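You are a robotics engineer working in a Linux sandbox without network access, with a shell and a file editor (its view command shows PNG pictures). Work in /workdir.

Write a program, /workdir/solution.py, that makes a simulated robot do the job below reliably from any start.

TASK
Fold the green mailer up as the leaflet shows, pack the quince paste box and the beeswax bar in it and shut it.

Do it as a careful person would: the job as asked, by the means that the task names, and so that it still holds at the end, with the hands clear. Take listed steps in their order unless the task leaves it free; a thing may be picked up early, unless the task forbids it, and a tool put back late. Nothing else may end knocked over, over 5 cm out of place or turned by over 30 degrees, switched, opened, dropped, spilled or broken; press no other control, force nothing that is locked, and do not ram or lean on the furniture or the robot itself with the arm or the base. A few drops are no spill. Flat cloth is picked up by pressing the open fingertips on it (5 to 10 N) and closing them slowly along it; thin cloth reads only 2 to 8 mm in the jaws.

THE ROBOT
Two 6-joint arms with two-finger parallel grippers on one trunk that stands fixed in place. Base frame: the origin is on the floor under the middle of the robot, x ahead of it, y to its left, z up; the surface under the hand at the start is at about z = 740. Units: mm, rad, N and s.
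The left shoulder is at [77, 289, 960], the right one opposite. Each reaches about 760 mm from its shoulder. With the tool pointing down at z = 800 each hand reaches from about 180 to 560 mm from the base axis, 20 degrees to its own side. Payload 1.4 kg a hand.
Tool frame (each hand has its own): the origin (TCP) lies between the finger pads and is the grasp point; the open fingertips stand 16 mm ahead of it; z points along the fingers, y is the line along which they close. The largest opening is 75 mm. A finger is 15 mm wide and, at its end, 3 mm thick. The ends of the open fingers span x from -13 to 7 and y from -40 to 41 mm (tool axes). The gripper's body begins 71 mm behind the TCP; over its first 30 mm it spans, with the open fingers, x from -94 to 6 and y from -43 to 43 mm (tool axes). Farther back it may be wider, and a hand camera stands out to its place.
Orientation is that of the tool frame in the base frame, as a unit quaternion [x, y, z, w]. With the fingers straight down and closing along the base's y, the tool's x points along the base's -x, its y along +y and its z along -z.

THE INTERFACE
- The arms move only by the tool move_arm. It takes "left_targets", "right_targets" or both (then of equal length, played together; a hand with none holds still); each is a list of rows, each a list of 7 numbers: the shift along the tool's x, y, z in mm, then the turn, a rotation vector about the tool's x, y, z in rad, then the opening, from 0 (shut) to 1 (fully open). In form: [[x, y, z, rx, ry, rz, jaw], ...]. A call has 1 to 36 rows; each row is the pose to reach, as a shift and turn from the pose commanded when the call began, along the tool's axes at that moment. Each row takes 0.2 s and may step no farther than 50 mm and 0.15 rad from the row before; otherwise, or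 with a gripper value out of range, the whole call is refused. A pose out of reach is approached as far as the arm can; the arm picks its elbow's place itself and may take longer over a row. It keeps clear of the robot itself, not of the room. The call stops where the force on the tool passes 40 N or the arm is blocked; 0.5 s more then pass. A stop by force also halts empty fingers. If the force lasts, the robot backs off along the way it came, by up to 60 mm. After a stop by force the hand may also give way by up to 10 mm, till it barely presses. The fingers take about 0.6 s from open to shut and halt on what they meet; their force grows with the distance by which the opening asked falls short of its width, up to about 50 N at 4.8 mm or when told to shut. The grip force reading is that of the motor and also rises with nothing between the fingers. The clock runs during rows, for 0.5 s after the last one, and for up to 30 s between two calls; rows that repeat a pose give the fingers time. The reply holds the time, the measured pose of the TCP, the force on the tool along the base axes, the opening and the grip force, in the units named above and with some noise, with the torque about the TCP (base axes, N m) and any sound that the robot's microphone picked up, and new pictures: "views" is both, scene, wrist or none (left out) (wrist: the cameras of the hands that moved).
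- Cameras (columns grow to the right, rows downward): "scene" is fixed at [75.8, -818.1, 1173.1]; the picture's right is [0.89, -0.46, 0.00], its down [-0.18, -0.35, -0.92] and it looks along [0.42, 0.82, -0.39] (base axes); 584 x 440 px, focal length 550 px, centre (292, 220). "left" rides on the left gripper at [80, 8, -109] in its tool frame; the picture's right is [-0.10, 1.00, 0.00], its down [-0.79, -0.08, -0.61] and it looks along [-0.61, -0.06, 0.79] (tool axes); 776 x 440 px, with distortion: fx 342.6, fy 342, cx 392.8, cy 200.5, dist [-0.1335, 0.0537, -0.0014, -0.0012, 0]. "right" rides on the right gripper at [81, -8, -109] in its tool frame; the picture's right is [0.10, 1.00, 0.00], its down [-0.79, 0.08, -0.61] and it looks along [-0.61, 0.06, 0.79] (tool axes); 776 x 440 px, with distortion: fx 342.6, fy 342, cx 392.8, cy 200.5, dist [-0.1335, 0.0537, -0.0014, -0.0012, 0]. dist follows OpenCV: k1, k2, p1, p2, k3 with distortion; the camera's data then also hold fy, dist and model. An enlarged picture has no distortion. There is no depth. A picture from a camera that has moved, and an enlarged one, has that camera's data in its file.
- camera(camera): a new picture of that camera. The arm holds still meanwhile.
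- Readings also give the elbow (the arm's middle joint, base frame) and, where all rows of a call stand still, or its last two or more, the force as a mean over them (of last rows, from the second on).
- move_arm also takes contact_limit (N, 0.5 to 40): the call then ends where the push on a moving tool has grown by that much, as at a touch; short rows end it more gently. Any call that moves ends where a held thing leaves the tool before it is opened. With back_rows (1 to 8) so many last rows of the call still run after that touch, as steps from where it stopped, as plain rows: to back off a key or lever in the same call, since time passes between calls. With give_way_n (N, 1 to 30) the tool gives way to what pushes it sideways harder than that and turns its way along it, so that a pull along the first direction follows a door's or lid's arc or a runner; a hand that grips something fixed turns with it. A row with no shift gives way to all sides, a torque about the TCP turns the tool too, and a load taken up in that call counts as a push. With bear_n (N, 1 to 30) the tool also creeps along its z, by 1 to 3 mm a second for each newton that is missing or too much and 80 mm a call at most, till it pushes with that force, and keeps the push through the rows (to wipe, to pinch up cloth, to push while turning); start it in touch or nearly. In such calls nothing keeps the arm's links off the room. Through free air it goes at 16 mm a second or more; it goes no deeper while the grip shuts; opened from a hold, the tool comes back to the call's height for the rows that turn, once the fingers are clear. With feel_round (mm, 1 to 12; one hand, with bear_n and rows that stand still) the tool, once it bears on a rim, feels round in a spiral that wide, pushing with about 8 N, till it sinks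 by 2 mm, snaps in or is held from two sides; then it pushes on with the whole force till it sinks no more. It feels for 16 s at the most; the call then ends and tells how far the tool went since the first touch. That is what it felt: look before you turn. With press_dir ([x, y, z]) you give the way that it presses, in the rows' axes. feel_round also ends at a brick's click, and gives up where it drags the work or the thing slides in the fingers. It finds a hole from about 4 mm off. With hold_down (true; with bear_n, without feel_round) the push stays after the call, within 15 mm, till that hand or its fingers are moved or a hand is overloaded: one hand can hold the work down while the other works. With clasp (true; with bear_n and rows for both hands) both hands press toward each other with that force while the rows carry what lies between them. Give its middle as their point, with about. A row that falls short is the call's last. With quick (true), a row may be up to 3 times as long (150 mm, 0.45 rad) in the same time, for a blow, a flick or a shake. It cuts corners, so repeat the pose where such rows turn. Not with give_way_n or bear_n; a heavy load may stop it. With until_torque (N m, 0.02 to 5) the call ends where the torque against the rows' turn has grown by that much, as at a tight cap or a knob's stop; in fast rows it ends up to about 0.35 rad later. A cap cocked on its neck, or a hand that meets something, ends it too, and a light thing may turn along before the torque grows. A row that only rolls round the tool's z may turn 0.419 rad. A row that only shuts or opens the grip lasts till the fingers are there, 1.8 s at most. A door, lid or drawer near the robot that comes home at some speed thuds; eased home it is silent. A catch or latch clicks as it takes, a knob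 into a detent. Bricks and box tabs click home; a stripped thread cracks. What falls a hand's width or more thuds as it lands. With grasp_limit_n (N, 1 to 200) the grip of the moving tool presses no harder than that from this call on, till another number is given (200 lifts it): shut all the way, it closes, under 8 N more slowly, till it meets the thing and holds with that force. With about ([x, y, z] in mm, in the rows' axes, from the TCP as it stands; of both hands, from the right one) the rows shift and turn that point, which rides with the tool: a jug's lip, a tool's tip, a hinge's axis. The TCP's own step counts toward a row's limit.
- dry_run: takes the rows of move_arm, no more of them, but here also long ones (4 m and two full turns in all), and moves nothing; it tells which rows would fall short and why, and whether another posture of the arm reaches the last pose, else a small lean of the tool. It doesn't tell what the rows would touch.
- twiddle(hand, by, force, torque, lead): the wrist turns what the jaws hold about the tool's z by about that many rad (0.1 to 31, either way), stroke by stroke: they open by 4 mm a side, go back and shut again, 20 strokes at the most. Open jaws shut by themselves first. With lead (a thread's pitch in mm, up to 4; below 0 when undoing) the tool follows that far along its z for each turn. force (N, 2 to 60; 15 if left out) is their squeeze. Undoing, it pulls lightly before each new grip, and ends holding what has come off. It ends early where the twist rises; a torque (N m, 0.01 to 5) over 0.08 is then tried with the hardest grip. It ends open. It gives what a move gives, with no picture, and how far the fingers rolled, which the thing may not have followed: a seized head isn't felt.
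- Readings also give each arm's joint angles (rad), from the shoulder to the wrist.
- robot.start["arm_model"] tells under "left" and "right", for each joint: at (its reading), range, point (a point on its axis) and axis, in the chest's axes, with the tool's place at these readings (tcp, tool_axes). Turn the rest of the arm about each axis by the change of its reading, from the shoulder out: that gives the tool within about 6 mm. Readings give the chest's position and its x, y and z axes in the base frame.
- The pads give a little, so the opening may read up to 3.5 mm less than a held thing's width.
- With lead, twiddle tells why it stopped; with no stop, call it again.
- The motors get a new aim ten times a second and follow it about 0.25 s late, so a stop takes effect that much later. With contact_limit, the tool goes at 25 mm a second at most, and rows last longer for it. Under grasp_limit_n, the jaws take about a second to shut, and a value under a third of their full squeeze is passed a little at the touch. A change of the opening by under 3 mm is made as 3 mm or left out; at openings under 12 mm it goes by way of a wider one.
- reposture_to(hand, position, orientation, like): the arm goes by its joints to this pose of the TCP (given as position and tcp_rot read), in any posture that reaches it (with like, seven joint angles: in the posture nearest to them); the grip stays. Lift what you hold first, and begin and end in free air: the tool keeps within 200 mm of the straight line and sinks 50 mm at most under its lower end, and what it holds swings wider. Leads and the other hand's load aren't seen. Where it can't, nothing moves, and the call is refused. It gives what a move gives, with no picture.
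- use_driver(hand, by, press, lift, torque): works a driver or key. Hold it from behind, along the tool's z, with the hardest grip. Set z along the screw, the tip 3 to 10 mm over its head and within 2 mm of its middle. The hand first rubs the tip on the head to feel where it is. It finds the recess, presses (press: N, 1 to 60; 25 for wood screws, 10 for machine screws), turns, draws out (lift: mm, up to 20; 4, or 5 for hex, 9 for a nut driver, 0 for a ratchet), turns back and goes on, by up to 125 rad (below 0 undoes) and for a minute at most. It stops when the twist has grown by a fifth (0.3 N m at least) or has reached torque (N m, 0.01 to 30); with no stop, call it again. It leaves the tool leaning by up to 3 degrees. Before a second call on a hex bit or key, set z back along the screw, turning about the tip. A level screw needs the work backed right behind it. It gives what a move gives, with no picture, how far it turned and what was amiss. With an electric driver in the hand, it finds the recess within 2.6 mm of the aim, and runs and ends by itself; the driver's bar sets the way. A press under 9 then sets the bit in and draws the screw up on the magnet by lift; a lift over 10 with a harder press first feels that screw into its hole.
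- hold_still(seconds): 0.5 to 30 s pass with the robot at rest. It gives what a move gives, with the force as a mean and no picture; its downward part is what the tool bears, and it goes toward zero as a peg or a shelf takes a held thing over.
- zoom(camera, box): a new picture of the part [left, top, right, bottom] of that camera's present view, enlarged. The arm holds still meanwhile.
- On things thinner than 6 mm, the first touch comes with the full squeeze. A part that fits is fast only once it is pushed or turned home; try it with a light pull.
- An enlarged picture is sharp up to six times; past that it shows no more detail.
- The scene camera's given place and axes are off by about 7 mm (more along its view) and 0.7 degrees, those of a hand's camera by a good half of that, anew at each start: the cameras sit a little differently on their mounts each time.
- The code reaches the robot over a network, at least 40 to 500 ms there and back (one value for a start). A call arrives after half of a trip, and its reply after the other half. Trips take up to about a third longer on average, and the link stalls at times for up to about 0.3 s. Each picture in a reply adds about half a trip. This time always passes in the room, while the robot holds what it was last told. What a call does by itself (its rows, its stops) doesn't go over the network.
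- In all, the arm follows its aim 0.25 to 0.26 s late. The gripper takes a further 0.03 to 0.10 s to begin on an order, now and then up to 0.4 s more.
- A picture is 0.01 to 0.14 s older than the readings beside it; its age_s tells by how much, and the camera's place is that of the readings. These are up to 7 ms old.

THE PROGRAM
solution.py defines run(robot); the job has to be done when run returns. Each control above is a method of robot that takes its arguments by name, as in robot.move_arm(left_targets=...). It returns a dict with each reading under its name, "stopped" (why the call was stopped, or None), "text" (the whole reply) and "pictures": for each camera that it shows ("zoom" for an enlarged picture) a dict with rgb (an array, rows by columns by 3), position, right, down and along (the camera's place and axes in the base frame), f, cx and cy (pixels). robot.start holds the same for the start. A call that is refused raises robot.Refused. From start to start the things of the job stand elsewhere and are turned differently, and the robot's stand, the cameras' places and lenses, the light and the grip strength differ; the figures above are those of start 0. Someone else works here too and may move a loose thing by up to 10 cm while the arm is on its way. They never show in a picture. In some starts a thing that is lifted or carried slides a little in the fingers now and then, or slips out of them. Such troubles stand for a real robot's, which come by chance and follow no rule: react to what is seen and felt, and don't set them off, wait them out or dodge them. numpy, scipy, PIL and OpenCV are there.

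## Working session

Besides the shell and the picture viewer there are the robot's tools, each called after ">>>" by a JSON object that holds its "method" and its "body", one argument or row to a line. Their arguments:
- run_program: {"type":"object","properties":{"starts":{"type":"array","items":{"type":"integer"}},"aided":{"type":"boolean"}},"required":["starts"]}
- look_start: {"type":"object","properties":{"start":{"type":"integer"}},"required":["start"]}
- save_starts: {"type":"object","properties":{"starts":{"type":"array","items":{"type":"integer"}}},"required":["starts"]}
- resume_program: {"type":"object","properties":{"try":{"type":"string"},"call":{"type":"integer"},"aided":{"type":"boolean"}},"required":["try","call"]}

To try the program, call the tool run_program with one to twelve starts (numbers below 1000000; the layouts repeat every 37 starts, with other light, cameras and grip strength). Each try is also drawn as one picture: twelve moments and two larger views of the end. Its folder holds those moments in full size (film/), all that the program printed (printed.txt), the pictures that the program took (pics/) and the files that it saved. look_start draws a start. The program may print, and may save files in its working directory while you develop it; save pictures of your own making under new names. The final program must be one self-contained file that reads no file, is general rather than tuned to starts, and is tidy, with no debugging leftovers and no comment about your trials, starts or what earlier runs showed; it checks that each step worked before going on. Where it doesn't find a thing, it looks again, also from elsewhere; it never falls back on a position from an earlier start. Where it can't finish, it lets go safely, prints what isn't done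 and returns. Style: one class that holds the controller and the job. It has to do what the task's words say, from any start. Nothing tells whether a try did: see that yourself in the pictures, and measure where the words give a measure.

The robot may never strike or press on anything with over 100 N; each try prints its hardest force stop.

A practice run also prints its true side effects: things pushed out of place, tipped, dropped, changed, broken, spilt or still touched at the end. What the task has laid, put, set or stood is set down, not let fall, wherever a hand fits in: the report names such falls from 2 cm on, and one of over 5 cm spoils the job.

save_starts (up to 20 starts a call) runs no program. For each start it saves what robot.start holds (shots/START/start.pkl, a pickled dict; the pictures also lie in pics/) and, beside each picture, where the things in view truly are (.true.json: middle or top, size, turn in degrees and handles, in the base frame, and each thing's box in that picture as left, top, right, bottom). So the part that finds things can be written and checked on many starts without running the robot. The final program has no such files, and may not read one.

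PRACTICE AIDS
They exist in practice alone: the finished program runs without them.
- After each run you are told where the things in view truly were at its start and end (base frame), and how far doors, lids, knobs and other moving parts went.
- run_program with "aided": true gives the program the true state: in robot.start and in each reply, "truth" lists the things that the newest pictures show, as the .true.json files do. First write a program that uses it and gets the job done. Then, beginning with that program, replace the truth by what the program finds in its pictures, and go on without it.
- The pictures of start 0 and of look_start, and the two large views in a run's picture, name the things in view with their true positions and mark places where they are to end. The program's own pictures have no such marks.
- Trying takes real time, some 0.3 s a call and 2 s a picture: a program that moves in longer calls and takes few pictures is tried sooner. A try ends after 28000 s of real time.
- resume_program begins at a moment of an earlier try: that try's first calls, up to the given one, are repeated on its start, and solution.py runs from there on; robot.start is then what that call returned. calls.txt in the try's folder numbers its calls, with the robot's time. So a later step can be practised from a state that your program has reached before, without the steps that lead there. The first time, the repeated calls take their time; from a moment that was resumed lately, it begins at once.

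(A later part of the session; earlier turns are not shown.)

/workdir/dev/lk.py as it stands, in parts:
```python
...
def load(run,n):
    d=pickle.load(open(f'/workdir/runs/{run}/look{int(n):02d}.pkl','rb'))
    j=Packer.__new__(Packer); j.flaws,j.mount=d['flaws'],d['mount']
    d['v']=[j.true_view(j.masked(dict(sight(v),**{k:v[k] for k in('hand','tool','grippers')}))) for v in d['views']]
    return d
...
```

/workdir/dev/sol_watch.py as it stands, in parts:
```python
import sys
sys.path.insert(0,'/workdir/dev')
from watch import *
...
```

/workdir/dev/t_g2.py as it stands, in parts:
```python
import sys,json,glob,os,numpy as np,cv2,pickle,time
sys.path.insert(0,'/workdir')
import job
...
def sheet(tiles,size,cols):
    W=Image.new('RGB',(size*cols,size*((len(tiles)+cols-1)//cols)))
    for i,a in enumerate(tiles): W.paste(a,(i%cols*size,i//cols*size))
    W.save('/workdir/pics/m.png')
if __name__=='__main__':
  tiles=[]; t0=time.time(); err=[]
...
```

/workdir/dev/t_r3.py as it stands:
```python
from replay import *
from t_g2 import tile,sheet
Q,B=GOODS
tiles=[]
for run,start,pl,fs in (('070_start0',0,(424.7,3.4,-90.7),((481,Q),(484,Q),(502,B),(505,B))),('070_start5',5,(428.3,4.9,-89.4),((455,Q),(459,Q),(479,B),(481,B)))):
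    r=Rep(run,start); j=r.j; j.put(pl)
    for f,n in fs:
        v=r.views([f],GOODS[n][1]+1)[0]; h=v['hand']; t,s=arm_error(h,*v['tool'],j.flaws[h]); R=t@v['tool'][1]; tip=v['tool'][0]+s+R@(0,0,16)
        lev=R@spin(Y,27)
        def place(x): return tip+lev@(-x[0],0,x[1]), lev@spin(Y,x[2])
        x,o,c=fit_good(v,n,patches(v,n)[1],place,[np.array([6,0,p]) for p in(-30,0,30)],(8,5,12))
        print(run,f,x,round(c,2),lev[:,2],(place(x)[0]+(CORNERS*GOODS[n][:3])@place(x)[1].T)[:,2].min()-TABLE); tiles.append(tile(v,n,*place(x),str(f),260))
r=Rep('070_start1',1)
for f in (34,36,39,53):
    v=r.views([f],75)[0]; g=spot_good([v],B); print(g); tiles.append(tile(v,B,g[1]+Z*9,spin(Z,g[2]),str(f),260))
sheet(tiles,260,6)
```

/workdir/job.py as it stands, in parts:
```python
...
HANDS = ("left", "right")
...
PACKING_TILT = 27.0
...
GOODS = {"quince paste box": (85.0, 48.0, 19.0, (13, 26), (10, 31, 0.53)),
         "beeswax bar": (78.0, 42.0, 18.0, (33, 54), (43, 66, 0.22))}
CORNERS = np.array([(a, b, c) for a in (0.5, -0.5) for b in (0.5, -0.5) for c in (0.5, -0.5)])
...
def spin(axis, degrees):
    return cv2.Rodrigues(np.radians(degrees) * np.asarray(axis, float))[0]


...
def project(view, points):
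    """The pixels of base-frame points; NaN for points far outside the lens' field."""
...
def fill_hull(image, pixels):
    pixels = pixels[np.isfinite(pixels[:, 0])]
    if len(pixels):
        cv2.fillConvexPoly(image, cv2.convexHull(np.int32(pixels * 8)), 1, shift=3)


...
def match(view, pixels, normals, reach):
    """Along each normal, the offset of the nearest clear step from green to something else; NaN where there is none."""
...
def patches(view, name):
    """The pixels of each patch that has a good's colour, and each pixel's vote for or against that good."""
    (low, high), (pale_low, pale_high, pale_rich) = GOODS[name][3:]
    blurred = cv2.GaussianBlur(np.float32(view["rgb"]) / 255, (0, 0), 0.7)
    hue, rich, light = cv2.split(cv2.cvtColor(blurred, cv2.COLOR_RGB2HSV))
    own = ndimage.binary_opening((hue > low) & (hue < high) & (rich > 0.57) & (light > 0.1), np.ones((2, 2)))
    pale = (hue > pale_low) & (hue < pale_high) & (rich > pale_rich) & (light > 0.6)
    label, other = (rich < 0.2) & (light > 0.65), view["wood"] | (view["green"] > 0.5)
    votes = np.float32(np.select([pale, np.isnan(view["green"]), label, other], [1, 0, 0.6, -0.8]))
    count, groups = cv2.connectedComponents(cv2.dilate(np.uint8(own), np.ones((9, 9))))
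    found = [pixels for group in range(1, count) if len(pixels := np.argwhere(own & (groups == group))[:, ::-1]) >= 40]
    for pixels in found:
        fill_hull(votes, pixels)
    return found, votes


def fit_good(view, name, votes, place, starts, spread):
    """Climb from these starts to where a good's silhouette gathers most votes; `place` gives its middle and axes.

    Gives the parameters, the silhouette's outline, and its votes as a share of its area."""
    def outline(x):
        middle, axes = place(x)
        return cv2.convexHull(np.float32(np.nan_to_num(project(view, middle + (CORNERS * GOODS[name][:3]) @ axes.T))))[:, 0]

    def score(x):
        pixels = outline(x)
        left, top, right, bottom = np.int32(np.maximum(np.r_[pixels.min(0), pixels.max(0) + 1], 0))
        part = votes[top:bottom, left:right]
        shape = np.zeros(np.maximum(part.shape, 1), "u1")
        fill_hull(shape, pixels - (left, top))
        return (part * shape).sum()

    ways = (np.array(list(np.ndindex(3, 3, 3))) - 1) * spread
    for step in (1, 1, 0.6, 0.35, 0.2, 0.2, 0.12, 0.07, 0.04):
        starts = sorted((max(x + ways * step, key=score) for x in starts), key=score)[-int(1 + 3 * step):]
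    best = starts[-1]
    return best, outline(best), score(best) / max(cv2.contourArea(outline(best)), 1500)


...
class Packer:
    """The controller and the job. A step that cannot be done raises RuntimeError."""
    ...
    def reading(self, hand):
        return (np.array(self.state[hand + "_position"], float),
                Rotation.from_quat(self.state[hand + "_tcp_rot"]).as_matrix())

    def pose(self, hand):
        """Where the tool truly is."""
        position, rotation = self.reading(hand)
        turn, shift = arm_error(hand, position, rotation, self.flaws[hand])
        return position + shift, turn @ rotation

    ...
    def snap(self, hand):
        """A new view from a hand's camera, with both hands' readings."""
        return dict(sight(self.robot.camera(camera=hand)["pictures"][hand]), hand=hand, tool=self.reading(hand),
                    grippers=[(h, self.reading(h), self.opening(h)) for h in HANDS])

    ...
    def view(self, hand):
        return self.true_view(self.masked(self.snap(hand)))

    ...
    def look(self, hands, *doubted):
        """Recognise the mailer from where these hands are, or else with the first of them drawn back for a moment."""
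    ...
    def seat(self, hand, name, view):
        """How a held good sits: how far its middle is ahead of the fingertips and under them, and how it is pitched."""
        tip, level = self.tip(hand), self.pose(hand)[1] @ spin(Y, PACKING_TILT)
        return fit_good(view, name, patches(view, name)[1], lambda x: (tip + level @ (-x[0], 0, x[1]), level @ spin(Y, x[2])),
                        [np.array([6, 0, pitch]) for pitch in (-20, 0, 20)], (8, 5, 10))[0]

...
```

```bash
cd /workdir; cat dev/t_g2.py; cat > dev/t_seat.py <<'EOF'
"""t_seat.py pattern: seat() on all saved carry looks"""
import sys,glob,re,pickle
sys.path.insert(0,'/workdir'); sys.path.insert(0,'/workdir/dev')
from lk import *
import job
np.set_printoptions(precision=1,suppress=True,linewidth=170)
Q,B=GOODS
def cases(pat):
    for run in sorted(glob.glob('/workdir/runs/'+pat)):
        run=run.split('/')[-1]
        try: L=open(f'/workdir/runs/{run}/log.txt').read().split('\n')
        except FileNotFoundError: continue
        name=None
        for i,l in enumerate(L):
            m=re.match(r'  took (.*) (left|right) ',l)
            if m: name,hand=m.groups()
            if l.startswith('  seat') and 'look' in L[i-1]:
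                yield run,int(re.search(r'look(\d+)',L[i-1]).group(1)),name,hand,l
def setup(run,n,hand):
    d=load(run,n); v=[v for v in d['v'] if v['hand']==hand][0]
    j=Packer.__new__(Packer); j.flaws,j.mount=d['flaws'],d['mount']; j.jaw={h:0 for h in HANDS}
    j.state={}
    for h,(p,R),o in v['grippers']: j.state[h+'_position']=p; j.state[h+'_tcp_rot']=Rotation.from_matrix(R).as_quat(); j.state[h+'_opening']=o
    return j,v
if __name__=='__main__':
    tiles=[]
    for run,n,name,hand,l in cases(sys.argv[1]):
        j,v=setup(run,n,hand); x=j.seat(hand,name,v)
        print(run,n,name[:6],x,'|',l)
        tip,level=j.tip(hand),j.pose(hand)[1]@spin(Y,PACKING_TILT)
        im=np.ascontiguousarray(v['rgb']).copy(); votes=patches(v,name)[1]
        vi=np.uint8(np.clip(128+votes*120,0,255))[...,None].repeat(3,2).copy()
        for xx,col in ((x,(255,0,255)),((6,-2,0),(0,0,255))):
            px=project(v,tip+level@(-xx[0],0,xx[1])+(CORNERS*GOODS[name][:3])@(level@spin(Y,xx[2])).T)
            for a in (im,vi): cv2.polylines(a,[cv2.convexHull(np.int32(px))],True,col,1)
        cv2.putText(im,f'{run[4:]} {n}',(235,100),0,0.6,(255,255,255),2)
        tiles.append(np.hstack([im[70:440,230:560],vi[70:440,230:560]]))
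    sel=[int(a) for a in sys.argv[2:]] or range(len(tiles))
    tiles=[tiles[i] for i in sel]
    while len(tiles)%3: tiles.append(tiles[0]*0)
    Image.fromarray(np.vstack([np.hstack(tiles[i:i+3]) for i in range(0,len(tiles),3)])).save('/workdir/pics/m.png')
EOF
python3 dev/t_seat.py '073_*' 0 1 4 5 10 11 12 13 14
```

```text
import sys,json,glob,os,numpy as np,cv2,pickle,time
sys.path.insert(0,'/workdir')
import job
from job import *
from PIL import Image,ImageDraw
def items():
    for k in sorted(map(int,os.listdir('/workdir/shots'))):
        st=pickle.load(open(f'/workdir/shots/{k}/start.pkl','rb'))
        for h in ('left','right'):
            T={t['name']:t for t in json.load(open(f'/workdir/shots/{k}/pics/000_{h}.true.json'))['things']}
            yield k,h,sight(st['pictures'][h]),T
def tile(v,n,mid,axes,text,size=80):
    px=project(v,mid+(CORNERS*GOODS[n][:3])@axes.T); c=px.mean(0); w=np.ptp(px,axis=0).max()/2+10; box=np.int32([c[0]-w,c[1]-w,c[0]+w,c[1]+w]); k=size/(box[2]-box[0])
    im=np.array(Image.fromarray(v['rgb']).crop(tuple(box)).resize((size,size),Image.BICUBIC))
    cv2.polylines(im,[cv2.convexHull(np.int32(((px+0.5-box[:2])*k-0.5)*8))],True,(0,0,255),1,cv2.LINE_AA,3)
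    a=Image.fromarray(im); ImageDraw.Draw(a).text((1,1),text,fill='cyan'); return a
def sheet(tiles,size,cols):
    W=Image.new('RGB',(size*cols,size*((len(tiles)+cols-1)//cols)))
    for i,a in enumerate(tiles): W.paste(a,(i%cols*size,i//cols*size))
    W.save('/workdir/pics/m.png')
if __name__=='__main__':
  tiles=[]; t0=time.time(); err=[]
  for n in GOODS:
    for k,h,v,T in items():
        t=T.get(n); g=spot_good([v],n)
        if g:
            d=np.linalg.norm(g[1][:2]-t['centre'][:2]) if t else 999
            if d>110: print('FALSE',k,h,n,g)
            else: err.append((g[0],abs(wrap(2*(g[2]-t['yaw'])))/2))
            tiles.append(tile(v,n,g[1]+Z*GOODS[n][2]/2,spin(Z,g[2]),f'{k}{h[0]} {g[0]:.2f}',100))
        elif t and 'box' in t and min(t['box'][:2])>0 and t['box'][2]<776: print('miss',k,h,n[0],t['box'][2]-t['box'][0],end='; ')
  sheet(tiles,100,16); print(time.time()-t0); e=np.array(err)
  for a,b in ((0,.3),(.3,.45),(.45,.6),(.6,1)): m=(e[:,0]>a)&(e[:,0]<=b); print(a,m.sum(),np.percentile(e[m,1],[50,90,100]).round())
073_start0 26 quince [ 5.  -4.2  1.2] |   seat [ 5.  -4.2  1.2] [-0.2  5.5  2.5] 1
073_start0 27 quince [ 5.1 -4.5  0.7] |   seat [ 5.1 -4.5  0.7] [-0.5  5.9  4.8] 1
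073_start0 29 beeswa [ 5.7 -0.8 -1.1] |   seat [ 5.7 -0.8 -1.1] [ 0.3  3.7 -0.7] 1
073_start0 30 beeswa [4.8 0.  0. ] |   seat [4.8 0.  0. ] [-0.5  5.2  1.2] 0
073_start1 31 quince [  4.2 -17.9 -32.8] |   seat [  4.2 -17.9 -32.8] [-0.3  7.4  1.7] 1
073_start1 33 quince [  0.6 -17.6 -28.3] |   seat [  0.6 -17.6 -28.3] [0.  5.3 1.5] 1
073_start1 35 quince [  1.  -17.9 -25.6] |   seat [  1.  -17.9 -25.6] [-0.5  4.1  3.3] 0
073_start1 37 quince [  2.6 -16.9 -25.1] |   seat [  2.6 -16.9 -25.1] [-0.4  5.7  2.5] 1
073_start1 39 quince [  1.  -17.9 -26.8] |   seat [  1.  -17.9 -26.8] [0.9 4.3 2.5] 1
073_start1 41 quince [  3.1 -17.9 -25.8] |   seat [  3.1 -17.9 -25.8] [0.1 6.7 3.4] 1
073_start1 43 quince [  3.8 -14.7 -24.8] |   seat [  3.8 -14.7 -24.8] [-0.6  5.4  2.4] 1
073_start1 44 quince [ 6.7 -1.2  0.3] |   seat [ 6.7 -1.2  0.3] [-1.4  4.9  3.9] 0
073_start1 46 beeswa [ 7.5 -2.9  1.2] |   seat [ 7.5 -2.9  1.2] [-1.3  2.9  1.3] 1
073_start1 47 beeswa [ 6.9 -2.6  1.1] |   seat [ 6.9 -2.6  1.1] [1.1 6.4 3.1] 1
073_start10 27 quince [  8.6 -11.2 -13.2] |   seat [  8.6 -11.2 -13.2] [1.2 6.5 3.4] 1
073_start10 29 quince [  8.7 -10.2 -11.7] |   seat [  8.7 -10.2 -11.7] [0.5 6.  3.4] 1
073_start10 30 quince [ 8.9 -3.2  0.5] |   seat [ 8.9 -3.2  0.5] [1.5 7.4 5.7] 0
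073_start10 32 beeswa [ 7.9 -1.6  1.1] |   seat [ 7.9 -1.6  1.1] [-0.3  6.7 -0.4] 1
073_start10 33 beeswa [ 7.6 -1.9  0. ] |   seat [ 7.6 -1.9  0. ] [0.4 6.6 1.6] 1
073_start11 30 quince [11.2  0.6  1.5] |   seat [11.2  0.6  1.5] [-0.2  7.4 -1. ] 1
073_start11 31 quince [11.1  1.1  1.3] |   seat [11.1  1.1  1.3] [-0.7  9.  -1.6] 1
073_start11 33 beeswa [  2.3 -16.9 -25. ] |   seat [  2.3 -16.9 -25. ] [-1.7  3.3  2.2] 1
073_start11 35 beeswa [  2.3 -17.9 -30.4] |   seat [  2.3 -17.9 -30.4] [-1.3  5.5  0.3] 0
073_start11 37 beeswa [  2.6 -17.9 -28.8] |   seat [  2.6 -17.9 -28.8] [-2.   5.1  0.9] 0
073_start11 39 beeswa [ 4.6 -5.2  0.8] |   seat [ 4.6 -5.2  0.8] [-1.2  3.7  2.4] 0
073_start11 40 beeswa [ 3.3 -4.8  0.9] |   seat [ 3.3 -4.8  0.9] [-0.   3.3  4. ] 0
073_start13 27 quince [10.6 -3.1 -1.7] |   seat [10.6 -3.1 -1.7] [1.7 8.4 2.4] 1
073_start13 28 quince [ 8.4 -2.9  0.8] |   seat [ 8.4 -2.9  0.8] [-0.1  7.3  3.6] 1
073_start13 30 beeswa [ 7.3 -1.2  1.2] |   seat [ 7.3 -1.2  1.2] [-3.1  2.8  0.8] 1
073_start13 31 beeswa [ 5.8 -1.8  0.3] |   seat [ 5.8 -1.8  0.3] [-0.4  4.2  2.3] 0
073_start5 28 quince [ 6.3 -5.   0.7] |   seat [ 6.3 -5.   0.7] [-1.3  4.7  0.5] 1
073_start5 29 quince [ 6.6 -4.1  0.5] |   seat [ 6.6 -4.1  0.5] [-1.9  6.5  3. ] 1
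073_start5 31 beeswa [5.8 4.7 4.3] |   seat [5.8 4.7 4.3] [-1.7  3.8 -4.6] 4
073_start5 32 beeswa [3.9 4.7 3.8] |   seat [3.9 4.7 3.8] [-1.3  3.5 -3.1] 4
073_start6 28 quince [ 8.  -1.4 -0.5] |   seat [ 8.  -1.4 -0.5] [ 0.5  7.6 -0. ] 1
073_start6 29 quince [ 7.6 -0.6  1.5] |   seat [ 7.6 -0.6  1.5] [0.  7.4 1.7] 1
073_start6 31 beeswa [ 6.7 -1.2  1.1] |   seat [ 6.7 -1.2  1.1] [0.3 1.3 0.1] 1
073_start6 32 beeswa [ 6.  -1.5  0.7] |   seat [ 6.  -1.5  0.7] [1.6 4.8 2.3] 1
073_start8 25 quince [10.7  2.6  0.9] |   seat [10.7  2.6  0.9] [ 0.4  6.3 -1.8] 1
073_start8 26 quince [10.4  2.5  0.5] |   seat [10.4  2.5  0.5] [-0.3  7.5 -0.2] 1
073_start8 28 beeswa [ 7.8 -1.  -1. ] |   seat [ 7.8 -1.  -1. ] [ 0.6  7.6 -0.4] 1
073_start8 29 beeswa [8.2 0.4 0.3] |   seat [8.2 0.4 0.3] [1.4 7.2 1. ] 0
```

View /workdir/pics/m.png

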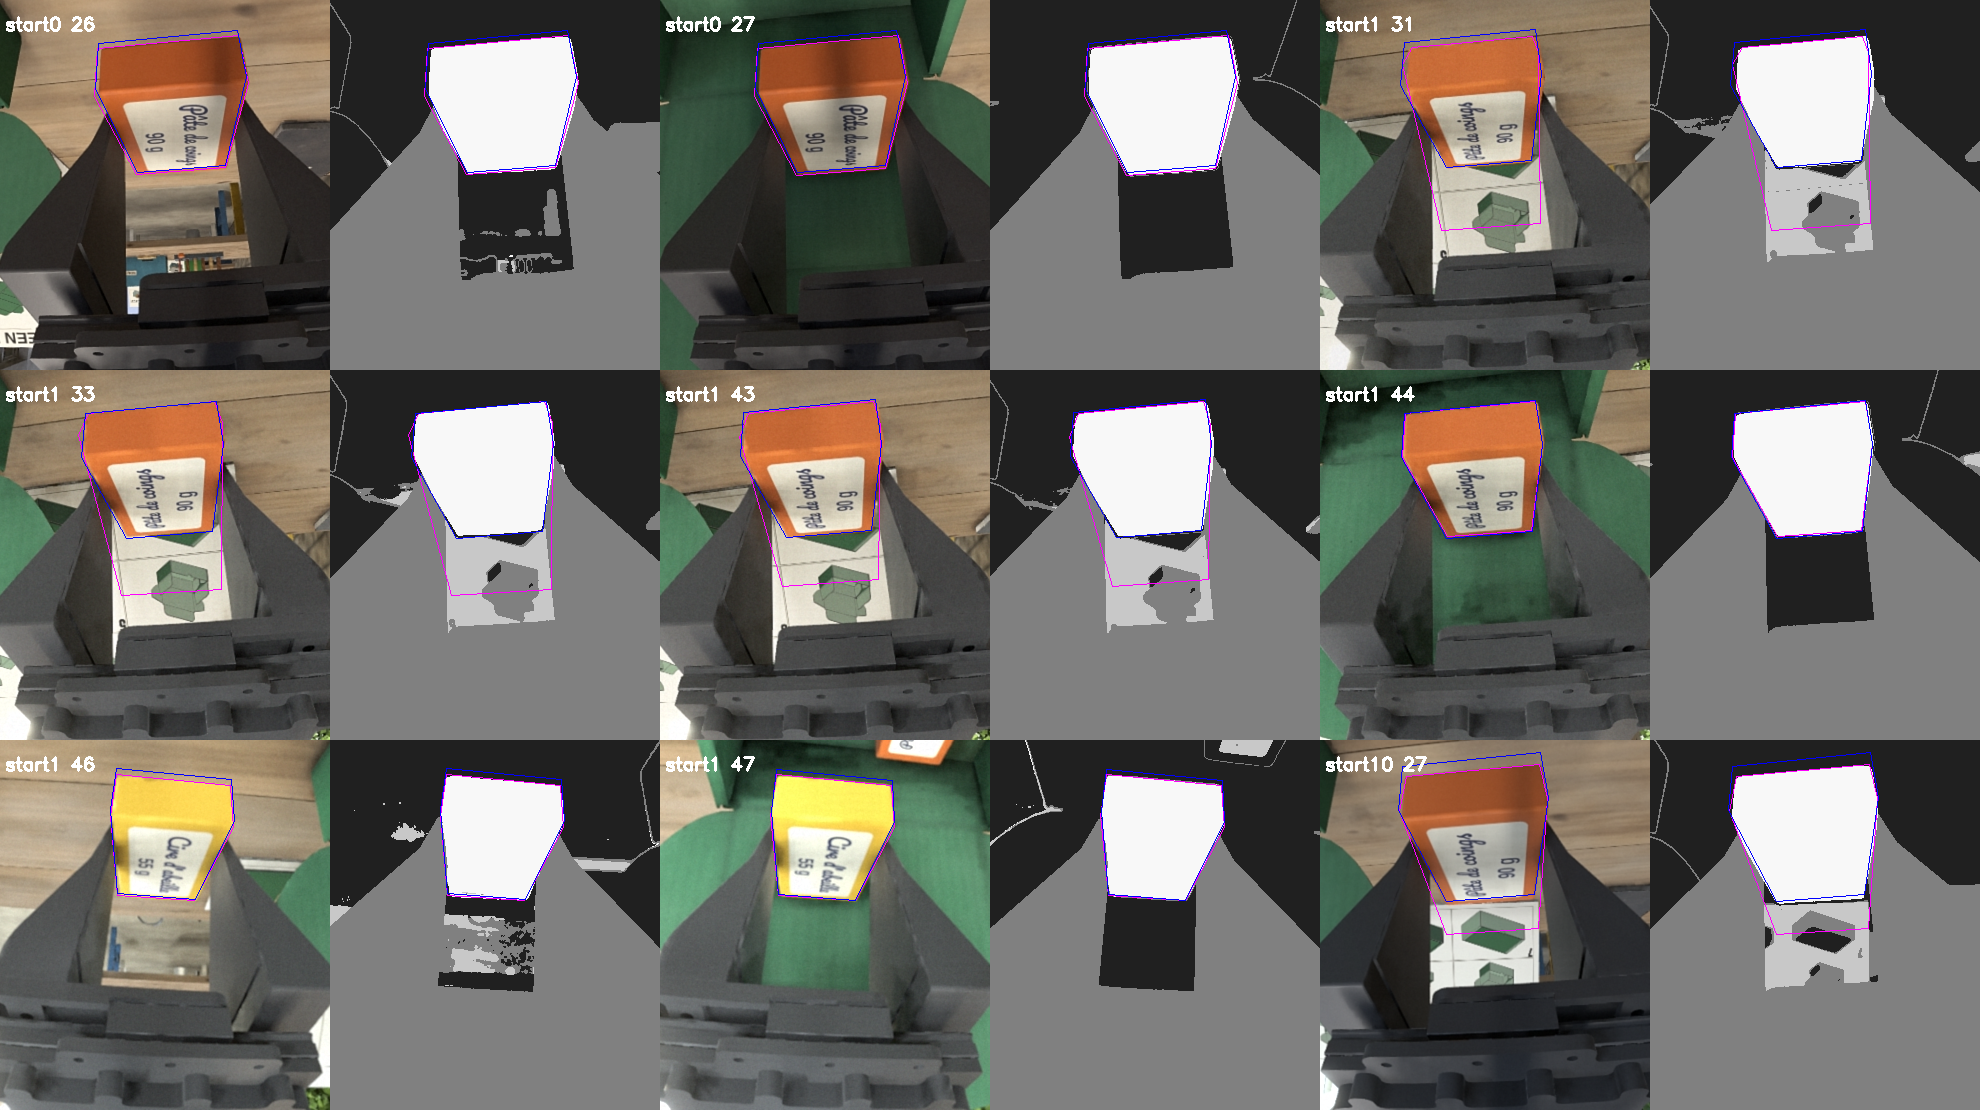

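```bash
cd /workdir; cp job.py dev/job_073b.py; (cd dev; python3 t_g2.py | tail -8 | cut -c1-900); python3 - <<'EOF'
s=open('job.py').read()
old=s[s.index('    label, other = (rich < 0.2) & (light > 0.65)'):s.index('def fit_good(')]
new='''    label, other = (rich < 0.2) & (light > 0.65), view["wood"] | (view["green"] > 0.5)
    count, groups = cv2.connectedComponents(cv2.dilate(np.uint8(own), np.ones((9, 9))))
    found = [pixels for group in range(1, count) if len(pixels := np.argwhere(own & (groups == group))[:, ::-1]) >= 40]
    body, framed = np.zeros((2, *own.shape), "u1")
    regions = cv2.connectedComponents(cv2.dilate(np.uint8(own | pale), np.ones((5, 5))))[1]
    for pixels in found:
        fill_hull(body, pixels)
        fill_hull(framed, np.argwhere(regions == regions[pixels[0, 1], pixels[0, 0]])[:, ::-1])
    cases = [pale | (body > 0), np.isnan(view["green"]), label & (framed > 0), label | other]
    return found, np.float32(np.select(cases, [1, 0, 0.6, -0.8]))


'''
open('job.py','w').write(s.replace(old,new))
EOF
cd dev; python3 t_g2.py | tail -8 | cut -c1-900; cp ../pics/m.png ../pics/g2.png; cd ..; python3 dev/t_seat.py '073_*' 4 5 10 14 15 21 22 23 12 | cut -c1-110; cd dev; cp ../pics/m.png ../pics/seat.png; python3 t_r3.py
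```

```text
miss 6 left q 29; FALSE 7 right quince paste box (np.float64(0.3129333257675171), array([767.97628174, 377.31606567, 740.        ]), np.float64(86.76))
miss 45 left q 41; miss 80 left q 23; miss 84 left q 42; miss 88 left q 80; miss 7 right b 33; miss 17 right b 19; miss 44 right b 16; miss 52 right b 26; miss 53 right b 33; miss 91 right b 25; 56.593148946762085
0 16 [ 3. 48. 86.]
0.3 14 [ 6. 13. 80.]
0.45 9 [4. 8. 8.]
0.6 87 [2. 5. 9.]
miss 6 left q 29; miss 7 right q 43; miss 45 left q 41; miss 80 left q 23; miss 84 left q 42; miss 88 left q 80; miss 7 right b 33; miss 17 right b 19; miss 44 right b 16; miss 52 right b 26; miss 53 right b 33; miss 91 right b 25; 59.962697982788086
0 17 [ 3. 41. 86.]
0.3 14 [ 6. 29. 80.]
0.45 8 [4. 8. 8.]
0.6 87 [2. 5. 9.]
073_start0 26 quince [ 5.  -4.2  1.2] |   seat [ 5.  -4.2  1.2] [-0.2  5.5  2.5] 1
073_start0 27 quince [ 5.1 -4.5  0.7] |   seat [ 5.1 -4.5  0.7] [-0.5  5.9  4.8] 1
073_start0 29 beeswa [5.3 0.2 1.2] |   seat [ 5.7 -0.8 -1.1] [ 0.3  3.7 -0.7] 1
073_start0 30 beeswa [4.8 0.  0. ] |   seat [4.8 0.  0. ] [-0.5  5.2  1.2] 0
073_start1 31 quince [ 4.2 -4.8  2.7] |   seat [  4.2 -17.9 -32.8] [-0.3  7.4  1.7] 1
073_start1 33 quince [ 4.7 -2.2  1.6] |   seat [  0.6 -17.6 -28.3] [0.  5.3 1.5] 1
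073_start1 35 quince [ 4.6 -3.6  1.3] |   seat [  1.  -17.9 -25.6] [-0.5  4.1  3.3] 0
073_start1 37 quince [ 7.2 -2.4  0.5] |   seat [  2.6 -16.9 -25.1] [-0.4  5.7  2.5] 1
073_start1 39 quince [ 5.1 -3.3  0.7] |   seat [  1.  -17.9 -26.8] [0.9 4.3 2.5] 1
073_start1 41 quince [ 7.  -3.8  0.8] |   seat [  3.1 -17.9 -25.8] [0.1 6.7 3.4] 1
073_start1 43 quince [ 4.2 -3.4  1.5] |   seat [  3.8 -14.7 -24.8] [-0.6  5.4  2.4] 1
073_start1 44 quince [ 6.7 -1.2  0.3] |   seat [ 6.7 -1.2  0.3] [-1.4  4.9  3.9] 0
073_start1 46 beeswa [ 7.5 -2.9  1.2] |   seat [ 7.5 -2.9  1.2] [-1.3  2.9  1.3] 1
073_start1 47 beeswa [ 6.9 -2.6  1.1] |   seat [ 6.9 -2.6  1.1] [1.1 6.4 3.1] 1
073_start10 27 quince [ 9.9 -2.8  1.1] |   seat [  8.6 -11.2 -13.2] [1.2 6.5 3.4] 1
073_start10 29 quince [ 8.2 -3.8  1.7] |   seat [  8.7 -10.2 -11.7] [0.5 6.  3.4] 1
073_start10 30 quince [ 8.9 -3.2  0.5] |   seat [ 8.9 -3.2  0.5] [1.5 7.4 5.7] 0
073_start10 32 beeswa [ 7.9 -1.6  1.1] |   seat [ 7.9 -1.6  1.1] [-0.3  6.7 -0.4] 1
073_start10 33 beeswa [ 7.6 -1.9  0. ] |   seat [ 7.6 -1.9  0. ] [0.4 6.6 1.6] 1
073_start11 30 quince [11.2  0.6  1.5] |   seat [11.2  0.6  1.5] [-0.2  7.4 -1. ] 1
073_start11 31 quince [11.1  1.1  1.3] |   seat [11.1  1.1  1.3] [-0.7  9.  -1.6] 1
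073_start11 33 beeswa [ 5.1 -4.3  0.7] |   seat [  2.3 -16.9 -25. ] [-1.7  3.3  2.2] 1
073_start11 35 beeswa [ 7.6 -2.9  0.3] |   seat [  2.3 -17.9 -30.4] [-1.3  5.5  0.3] 0
073_start11 37 beeswa [ 7.2 -3.2  0.8] |   seat [  2.6 -17.9 -28.8] [-2.   5.1  0.9] 0
073_start11 39 beeswa [ 4.6 -5.2  0.8] |   seat [ 4.6 -5.2  0.8] [-1.2  3.7  2.4] 0
073_start11 40 beeswa [ 3.3 -4.8  0.9] |   seat [ 3.3 -4.8  0.9] [-0.   3.3  4. ] 0
073_start13 27 quince [ 9.6 -2.4  1.2] |   seat [10.6 -3.1 -1.7] [1.7 8.4 2.4] 1
073_start13 28 quince [ 8.4 -2.9  0.8] |   seat [ 8.4 -2.9  0.8] [-0.1  7.3  3.6] 1
073_start13 30 beeswa [ 7.3 -1.2  1.2] |   seat [ 7.3 -1.2  1.2] [-3.1  2.8  0.8] 1
073_start13 31 beeswa [ 5.8 -1.8  0.3] |   seat [ 5.8 -1.8  0.3] [-0.4  4.2  2.3] 0
073_start5 28 quince [ 6.3 -5.   0.7] |   seat [ 6.3 -5.   0.7] [-1.3  4.7  0.5] 1
073_start5 29 quince [ 6.6 -4.1  0.5] |   seat [ 6.6 -4.1  0.5] [-1.9  6.5  3. ] 1
073_start5 31 beeswa [5.8 4.7 4.3] |   seat [5.8 4.7 4.3] [-1.7  3.8 -4.6] 4
073_start5 32 beeswa [3.9 4.7 3.8] |   seat [3.9 4.7 3.8] [-1.3  3.5 -3.1] 4
073_start6 28 quince [ 7.9 -0.5  1.1] |   seat [ 8.  -1.4 -0.5] [ 0.5  7.6 -0. ] 1
073_start6 29 quince [ 7.6 -0.6  1.5] |   seat [ 7.6 -0.6  1.5] [0.  7.4 1.7] 1
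073_start6 31 beeswa [ 6.7 -1.2  1.1] |   seat [ 6.7 -1.2  1.1] [0.3 1.3 0.1] 1
073_start6 32 beeswa [ 6.  -1.5  0.7] |   seat [ 6.  -1.5  0.7] [1.6 4.8 2.3] 1
073_start8 25 quince [10.7  2.6  0.9] |   seat [10.7  2.6  0.9] [ 0.4  6.3 -1.8] 1
073_start8 26 quince [10.4  2.5  0.5] |   seat [10.4  2.5  0.5] [-0.3  7.5 -0.2] 1
073_start8 28 beeswa [ 7.7 -0.8 -0.5] |   seat [ 7.8 -1.  -1. ] [ 0.6  7.6 -0.4] 1
073_start8 29 beeswa [8.2 0.4 0.3] |   seat [8.2 0.4 0.3] [1.4 7.2 1. ] 0
070_start0 481 [10.6 17.7 19.9] 0.95 [-0.  0. -1.] 43.29005468435162
070_start0 484 [ 9.  17.6 22.1] 0.94 [-0.  0. -1.] 51.97954744052129
070_start0 502 [7.3 0.  0.8] 0.99 [-0. -0. -1.] 76.22763012752932
070_start0 505 [8.2 0.4 0.4] 1.01 [-0.  0. -1.] 82.47282163641432
070_start5 455 [ 5.6 -4.9  0.6] 0.99 [-0. -0. -1.] 80.05117098353014
070_start5 459 [ 5.4 -5.   0.8] 0.99 [-0.  0. -1.] 87.80511661382411
070_start5 479 [16.  14.1  1.8] 0.99 [ 0. -0. -1.] 60.409088980452225
070_start5 481 [13.  12.6  4. ] 0.98 [ 0. -0. -1.] 68.36950101578122
(np.float64(0.8247632384300232), array([ 483.7, -198. ,  740. ]), np.float64(108.9))
(np.float64(0.8691389560699463), array([ 483.1, -198.1,  740. ]), np.float64(110.52))
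(np.float64(0.8068854212760925), array([ 483.5, -197.1,  740. ]), np.float64(108.18))
(np.float64(0.8636838793754578), array([ 483.1, -198.9,  740. ]), np.float64(110.16000000000001))
```

```bash
cd /workdir; for s in 10 11 13; do echo "=== $s"; grep -E "BAD|!!|Stopped|calib|====.*(draw|stand_up|swing|drag)" runs/073_start$s/log.txt | cut -c1-170 | head -50; done; cat solution.py; python3 dev/t_fake.py | tail -3
```

```text
=== 10
calib [0.58, 0.84] {'left': array([ 1.5,  2.3,  1.6, -0. ,  0. , -0.1]), 'right': array([ 2.5, -1.7,  5.1, -0. , -0. , -0.2])} {'left': array([-0.6,  1. , -1.8,  1.8, -1.
==== drag  call 50 t 79.7 01:42:14
calib [0.73, 0.74] {'left': array([ 1.1,  2.1,  2.4, -0.1,  0. , -0.1]), 'right': array([ 2.4, -2.1,  5.1,  0. ,  0. , -0.1])} {'left': array([-0.5,  0.4, -0.4,  0.9, -0.
  !! 135 196.9 ['the right forearm leant on something, up to 11 N']
  !! 136 197.8 ['the right forearm leant on something, up to 16 N']
  !! 137 198.6 ['the right forearm leant on something, up to 10 N']
==== swing_home  call 147 t 222.4 01:45:59
==== stand_up -1 -1 left right call 229 t 340.9 01:48:50
==== stand_up -1 1 left right call 236 t 354.4 01:49:10
  !! 322 481.6 ['heard: click, click']
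  !! 396 591.8 ['heard: click, click']
==== swing_home  call 411 t 615.3 01:56:31
  !! 631 912.4 ['stopped in row 2 (left hand): the held thing left the tool; the commanded pose is now the measured one']
=== 11
calib [0.6, 0.92] {'left': array([-4.4, -1.5, -1.7,  0. , -0.1, -0. ]), 'right': array([-3.3, -3.4, -6.5,  0. , -0. ,  0.1])} {'left': array([ 0.3,  0.3, -1.1, -0.9,  1.7
==== drag  call 40 t 61.0 01:42:00
==== drag  call 49 t 75.0 01:42:21
==== drag  call 58 t 87.3 01:42:39
  !! travel spread_out 1 {'left': (3, 2), 'right': (4, 7)}
calib [0.72, 0.82] {'left': array([-4.5, -1.9, -1.5, -0. , -0.2, -0.1]), 'right': array([-3.4, -3.7, -7.7,  0. ,  0. ,  0.1])} {'left': array([ 0.3,  0.5, -0.5, -1. ,  1.
  !! 143 198.6 ['the right forearm leant on something, up to 5 N']
  !! 144 199.4 ['the right forearm leant on something, up to 14 N']
  !! 145 200.2 ['the right forearm leant on something, up to 14 N']
==== swing_home  call 155 t 223.9 01:46:15
==== stand_up -1 -1 left right call 237 t 340.5 01:49:04
==== stand_up -1 1 left right call 244 t 353.9 01:49:25
  !! 337 489.9 ['heard: click, click']
  !! 359 526.4 ['stopped in row 3 (left hand): the force on the tool passed its limit at 40 N (the readings are from after the stop); the commanded pose is now the mea']
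  !! 410 592.5 ['heard: click, click']
==== swing_home  call 425 t 615.5 01:56:36
==== swing_home  call 658 t 924.3 02:06:01
  !! 704 980.0 ['stopped in row 3 (left hand): the held thing left the tool; the commanded pose is now the measured one']
=== 13
calib [0.81, 0.84] {'left': array([ 1.4, -3.8,  1.8,  0.1,  0. ,  0.1]), 'right': array([ 3.1,  2.6,  1.8, -0.1,  0.1, -0. ])} {'left': array([-0.6,  0.5, -0.8,  1.2, -0.
==== drag  call 40 t 67.2 01:42:03
==== drag  call 49 t 83.3 01:42:27
  !! 119 195.3 ['the right forearm leant on something, up to 12 N']
  !! 120 196.3 ['the right forearm leant on something, up to 12 N']
==== swing_home  call 130 t 221.7 01:45:51
==== stand_up -1 -1 left right call 212 t 356.4 01:49:00
==== stand_up -1 1 left right call 219 t 371.8 01:49:23
  !! 234 402.2 ['stopped in row 2 (right hand): the force on the tool passed its limit at 40 N (the readings are from after the stop); the commanded pose is now the me']
  !! 285 481.1 ['heard: click, click']
  !! 363 613.4 ['heard: click, click']
==== swing_home  call 374 t 630.2 01:56:19
import sys
sys.path.insert(0,'/workdir/dev')
from watch import *
def run(robot):
    go(robot)
crease the tuck flap 353 calls 608 s 57 pics
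fold the wings 405 calls 694 s 67 pics
shut the lid 432 calls 757 s 70 pics
```

>>> {"method": "run_program", "body": {
  "starts": [42,2,3,7,9,12,14,15,16,17,18,19],
  "aided": true
}}

```text
start 42: the program ran to its end; ended at 1086 s after 612 calls; force stops 1, the hardest at 40 N; side effects: none; picture: runs/074_start42/film.png
truly, at the start (base frame, mm): green mailer middle [440.0, -136.0, 741.0], turned -93.0 degrees; quince paste box middle [580.0, 202.0, 749.0], turned -148.0 degrees; green mailer inside top [444.0, -136.0, 743.0], turned -93.0 degrees; beeswax bar middle [573.0, -419.0, 749.0], turned 103.0 degrees; green mailer right inner wall middle [429.0, -338.0, 741.0], turned to 0.0 degrees (shut 90.0, open 0.0); green mailer right wall top middle [431.0, -303.0, 741.0], turned to 0.0 degrees (shut 90.0, open 0.0); green mailer right front ear middle [343.0, -252.0, 741.0], turned to -0.0 degrees (shut 90.0, open 0.0); green mailer right outer wall middle [433.0, -267.0, 741.0], turned to -0.0 degrees (shut 90.0, open 0.0); green mailer left inner wall middle [451.0, 66.0, 741.0], turned to 0.0 degrees (shut 90.0, open 0.0)
truly, at the end (base frame, mm): green mailer middle [432.0, 0.0, 741.0], turned -93.0 degrees; green mailer right wall top middle [427.0, -95.0, 806.0], turned to 93.1 degrees (shut 90.0, open 0.0); green mailer left wall top middle [438.0, 95.0, 806.0], turned to 92.7 degrees (shut 90.0, open 0.0); green mailer right outer wall middle [427.0, -98.0, 774.0], turned to 89.6 degrees (shut 90.0, open 0.0); green mailer left outer wall middle [438.0, 99.0, 774.0], turned to 89.6 degrees (shut 90.0, open 0.0); green mailer right inner wall middle [427.0, -91.0, 774.0], turned to 86.3 degrees (shut 90.0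, open 0.0); green mailer left inner wall middle [437.0, 91.0, 774.0], turned to 86.6 degrees (shut 90.0, open 0.0); green mailer right lid wing middle [429.0, -84.0, 780.0], turned to 96.8 degrees (shut 90.0, open 0.0); green mailer left lid wing middle [438.0, 84.0, 780.0], turned to 96.2 degrees (shut 90.0, open 0.0); green mailer front wall middle [373.0, 3.0, 774.0], turned to 89.4 degrees (shut 90.0, open 0.0); green mailer tuck flap middle [376.0, 3.0, 773.0], turned to 88.1 degrees (shut 90.0, open 0.0); green mailer lid middle [433.0, 0.0, 804.0], turned to 91.5 degrees (shut 90.0, open 0.0); green mailer back wall middle [491.0, -3.0, 774.0], turned to 90.8 degrees (shut 90.0, open 0.0)
truly, parts that move: green mailer right inner wall turns from 90 (shut) to 0 (open) degrees: 0 at the start, -0.2 to 113.6 on the way, 86.3 at the end; green mailer right wall top turns from 90 (shut) to 0 (open) degrees: 0 at the start, -1.3 to 99.2 on the way, 93.1 at the end; green mailer right front ear turns from 90 (shut) to 0 (open) degrees: -0 at the start, -36.5 to 157.5 on the way, 89.5 at the end; green mailer right outer wall turns from 90 (shut) to 0 (open) degrees: -0 at the start, -0 to 90.5 on the way, 89.6 at the end; green mailer left inner wall turns from 90 (shut) to 0 (open) degrees: 0 at the start, -0.1 to 112.3 on the way, 86.6 at the end; green mailer front wall turns from 90 (shut) to 0 (open) degrees: 0 at the start, 0 to 150.3 on the way, 89.4 at the end; green mailer left front ear turns from 90 (shut) to 0 (open) degrees: -0 at the start, -36.5 to 159 on the way, 89.5 at the end; green mailer left wall top turns from 90 (shut) to 0 (open) degrees: 0 at the start, -0.1 to 99.2 on the way, 92.7 at the end

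start 2: the program ran to its end; ended at 916 s after 602 calls; force stops 1, the hardest at 40 N; side effects: none; picture: runs/074_start2/film.png
truly, at the start (base frame, mm): green mailer middle [373.0, -18.0, 741.0], turned -157.0 degrees; quince paste box middle [354.0, 252.0, 749.0], turned -157.0 degrees; green mailer inside top [374.0, -22.0, 743.0], turned -157.0 degrees; beeswax bar middle [339.0, -413.0, 749.0], turned -126.0 degrees; green mailer front wall middle [337.0, 66.0, 741.0], turned to 0.0 degrees (shut 90.0, open 0.0); green mailer left front ear middle [449.0, 113.0, 741.0], turned to -0.0 degrees (shut 90.0, open 0.0); green mailer right front ear middle [226.0, 18.0, 741.0], turned to -0.0 degrees (shut 90.0, open 0.0); green mailer right back ear middle [296.0, -148.0, 741.0], turned to 0.0 degrees (shut 90.0, open 0.0); green mailer left outer wall middle [493.0, 34.0, 741.0], turned to -0.0 degrees (shut 90.0, open 0.0); green mailer right outer wall middle [252.0, -69.0, 741.0], turned to -0.0 degrees (shut 90.0, open 0.0); green mailer right lid wing middle [342.0, -229.0, 741.0], turned to 0.0 degrees (shut 90.0, open 0.0); green mailer right wall top middle [219.0, -83.0, 741.0], turned to -0.0 degrees (shut 90.0, open 0.0); green mailer left wall top middle [526.0, 48.0, 741.0], turned to 0.0 degrees (shut 90.0, open 0.0); green mailer back wall middle [409.0, -102.0, 741.0], turned to -0.0 degrees (shut 90.0, open 0.0); green mailer right inner wall middle [187.0, -97.0, 741.0], turned to -0.0 degrees (shut 90.0, open 0.0); green mailer lid middle [444.0, -185.0, 741.0], turned to -0.0 degrees (shut 90.0, open 0.0)
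truly, at the end (base frame, mm): green mailer middle [429.0, -2.0, 741.0], turned -95.0 degrees; green mailer left wall top middle [437.0, 93.0, 806.0], turned to 93.2 degrees (shut 90.0, open 0.0); green mailer right wall top middle [421.0, -96.0, 806.0], turned to 93.7 degrees (shut 90.0, open 0.0); green mailer left outer wall middle [437.0, 97.0, 774.0], turned to 89.6 degrees (shut 90.0, open 0.0); green mailer right outer wall middle [421.0, -100.0, 774.0], turned to 89.6 degrees (shut 90.0, open 0.0); green mailer left inner wall middle [437.0, 90.0, 774.0], turned to 86.1 degrees (shut 90.0, open 0.0); green mailer right inner wall middle [421.0, -93.0, 774.0], turned to 85.7 degrees (shut 90.0, open 0.0); green mailer left lid wing middle [437.0, 83.0, 781.0], turned to 95.0 degrees (shut 90.0, open 0.0); green mailer right lid wing middle [423.0, -86.0, 781.0], turned to 96.0 degrees (shut 90.0, open 0.0); green mailer front wall middle [370.0, 3.0, 774.0], turned to 89.6 degrees (shut 90.0, open 0.0); green mailer tuck flap middle [373.0, 3.0, 775.0], turned to 89.1 degrees (shut 90.0, open 0.0); green mailer lid middle [430.0, -2.0, 805.0], turned to 90.5 degrees (shut 90.0, open 0.0); green mailer back wall middle [487.0, -6.0, 774.0], turned to 90.8 degrees (shut 90.0, open 0.0)
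truly, parts that move: green mailer front wall turns from 90 (shut) to 0 (open) degrees: 0 at the start, 0 to 149.3 on the way, 89.6 at the end; green mailer left front ear turns from 90 (shut) to 0 (open) degrees: -0 at the start, -32.4 to 154.7 on the way, 89.5 at the end; green mailer right front ear turns from 90 (shut) to 0 (open) degrees: -0 at the start, -32.4 to 159.9 on the way, 89.5 at the end; green mailer right back ear turns from 90 (shut) to 0 (open) degrees: 0 at the start, -50.8 to 164.2 on the way, 89.5 at the end; green mailer left outer wall turns from 90 (shut) to 0 (open) degrees: -0 at the start, -0 to 90.5 on the way, 89.6 at the end; green mailer right outer wall turns from 90 (shut) to 0 (open) degrees: -0 at the start, -0 to 90.5 on the way, 89.6 at the end; green mailer right lid wing turns from 90 (shut) to 0 (open) degrees: 0 at the start, -1.1 to 172 on the way, 96 at the end; green mailer right wall top turns from 90 (shut) to 0 (open) degrees: -0 at the start, -1.4 to 99.1 on the way, 93.7 at the end

start 3: the program ran to its end; ended at 917 s after 618 calls; force stops 1, the hardest at 40 N; side effects: none; picture: runs/074_start3/film.png
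truly, at the start (base frame, mm): green mailer middle [312.0, -161.0, 741.0], turned -142.0 degrees; quince paste box middle [434.0, 173.0, 749.0], turned -82.0 degrees; green mailer inside top [315.0, -164.0, 743.0], turned -142.0 degrees; beeswax bar middle [228.0, -406.0, 749.0], turned 163.0 degrees; green mailer right back ear middle [273.0, -306.0, 741.0], turned to 0.0 degrees (shut 90.0, open 0.0); green mailer back wall middle [369.0, -233.0, 741.0], turned to -0.0 degrees (shut 90.0, open 0.0); green mailer right lid wing middle [337.0, -372.0, 741.0], turned to 0.0 degrees (shut 90.0, open 0.0); green mailer lid middle [424.0, -303.0, 741.0], turned to -0.0 degrees (shut 90.0, open 0.0); green mailer right outer wall middle [209.0, -242.0, 741.0], turned to -0.0 degrees (shut 90.0, open 0.0); green mailer right inner wall middle [153.0, -286.0, 741.0], turned to 0.0 degrees (shut 90.0, open 0.0); green mailer tuck flap middle [478.0, -371.0, 741.0], turned to -0.0 degrees (shut 90.0, open 0.0); green mailer left back ear middle [463.0, -156.0, 741.0], turned to 0.0 degrees (shut 90.0, open 0.0); green mailer left lid wing middle [512.0, -235.0, 741.0], turned to 0.0 degrees (shut 90.0, open 0.0); green mailer front wall middle [256.0, -89.0, 741.0], turned to 0.0 degrees (shut 90.0, open 0.0); green mailer left outer wall middle [415.0, -80.0, 741.0], turned to -0.0 degrees (shut 90.0, open 0.0); green mailer left wall top middle [443.0, -57.0, 741.0], turned to 0.0 degrees (shut 90.0, open 0.0)
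truly, at the end (base frame, mm): green mailer middle [405.0, 4.0, 741.0], turned -92.0 degrees; green mailer left wall top middle [409.0, 99.0, 806.0], turned to 91.8 degrees (shut 90.0, open 0.0); green mailer right wall top middle [400.0, -91.0, 806.0], turned to 93.7 degrees (shut 90.0, open 0.0); green mailer right outer wall middle [400.0, -95.0, 774.0], turned to 89.6 degrees (shut 90.0, open 0.0); green mailer left outer wall middle [409.0, 102.0, 774.0], turned to 89.6 degrees (shut 90.0, open 0.0); green mailer left inner wall middle [409.0, 95.0, 774.0], turned to 87.6 degrees (shut 90.0, open 0.0); green mailer right inner wall middle [401.0, -87.0, 774.0], turned to 85.7 degrees (shut 90.0, open 0.0); green mailer left lid wing middle [409.0, 89.0, 780.0], turned to 95.1 degrees (shut 90.0, open 0.0); green mailer right lid wing middle [402.0, -81.0, 780.0], turned to 95.6 degrees (shut 90.0, open 0.0); green mailer front wall middle [345.0, 6.0, 774.0], turned to 89.4 degrees (shut 90.0, open 0.0); green mailer tuck flap middle [348.0, 6.0, 773.0], turned to 88.1 degrees (shut 90.0, open 0.0); green mailer lid middle [405.0, 4.0, 804.0], turned to 91.5 degrees (shut 90.0, open 0.0); green mailer back wall middle [463.0, 1.0, 774.0], turned to 90.8 degrees (shut 90.0, open 0.0); notebook middle [740.0, 370.0, 746.0], turned -96.0 degrees
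truly, parts that move: green mailer right back ear turns from 90 (shut) to 0 (open) degrees: 0 at the start, -48.7 to 158.1 on the way, 89.5 at the end; green mailer back wall turns from 90 (shut) to 0 (open) degrees: -0 at the start, -0.1 to 153.2 on the way, 90.8 at the end; green mailer right lid wing turns from 90 (shut) to 0 (open) degrees: 0 at the start, -0.4 to 172 on the way, 95.6 at the end; green mailer lid turns from 90 (shut) to 0 (open) degrees: -0 at the start, -37.6 to 91.5 on the way, 91.5 at the end; green mailer right outer wall turns from 90 (shut) to 0 (open) degrees: -0 at the start, -0 to 90.5 on the way, 89.6 at the end; green mailer right inner wall turns from 90 (shut) to 0 (open) degrees: 0 at the start, -0.1 to 112.2 on the way, 85.7 at the end; green mailer tuck flap turns from 90 (shut) to 0 (open) degrees: -0 at the start, -0.5 to 122.3 on the way, 88.1 at the end; green mailer left back ear turns from 90 (shut) to 0 (open) degrees: 0 at the start, -48.7 to 156.8 on the way, 89.5 at the end

start 7: the program ran to its end; ended at 761 s after 503 calls; force stops 4, the hardest at 54 N; side effects: none; picture: runs/074_start7/film.png
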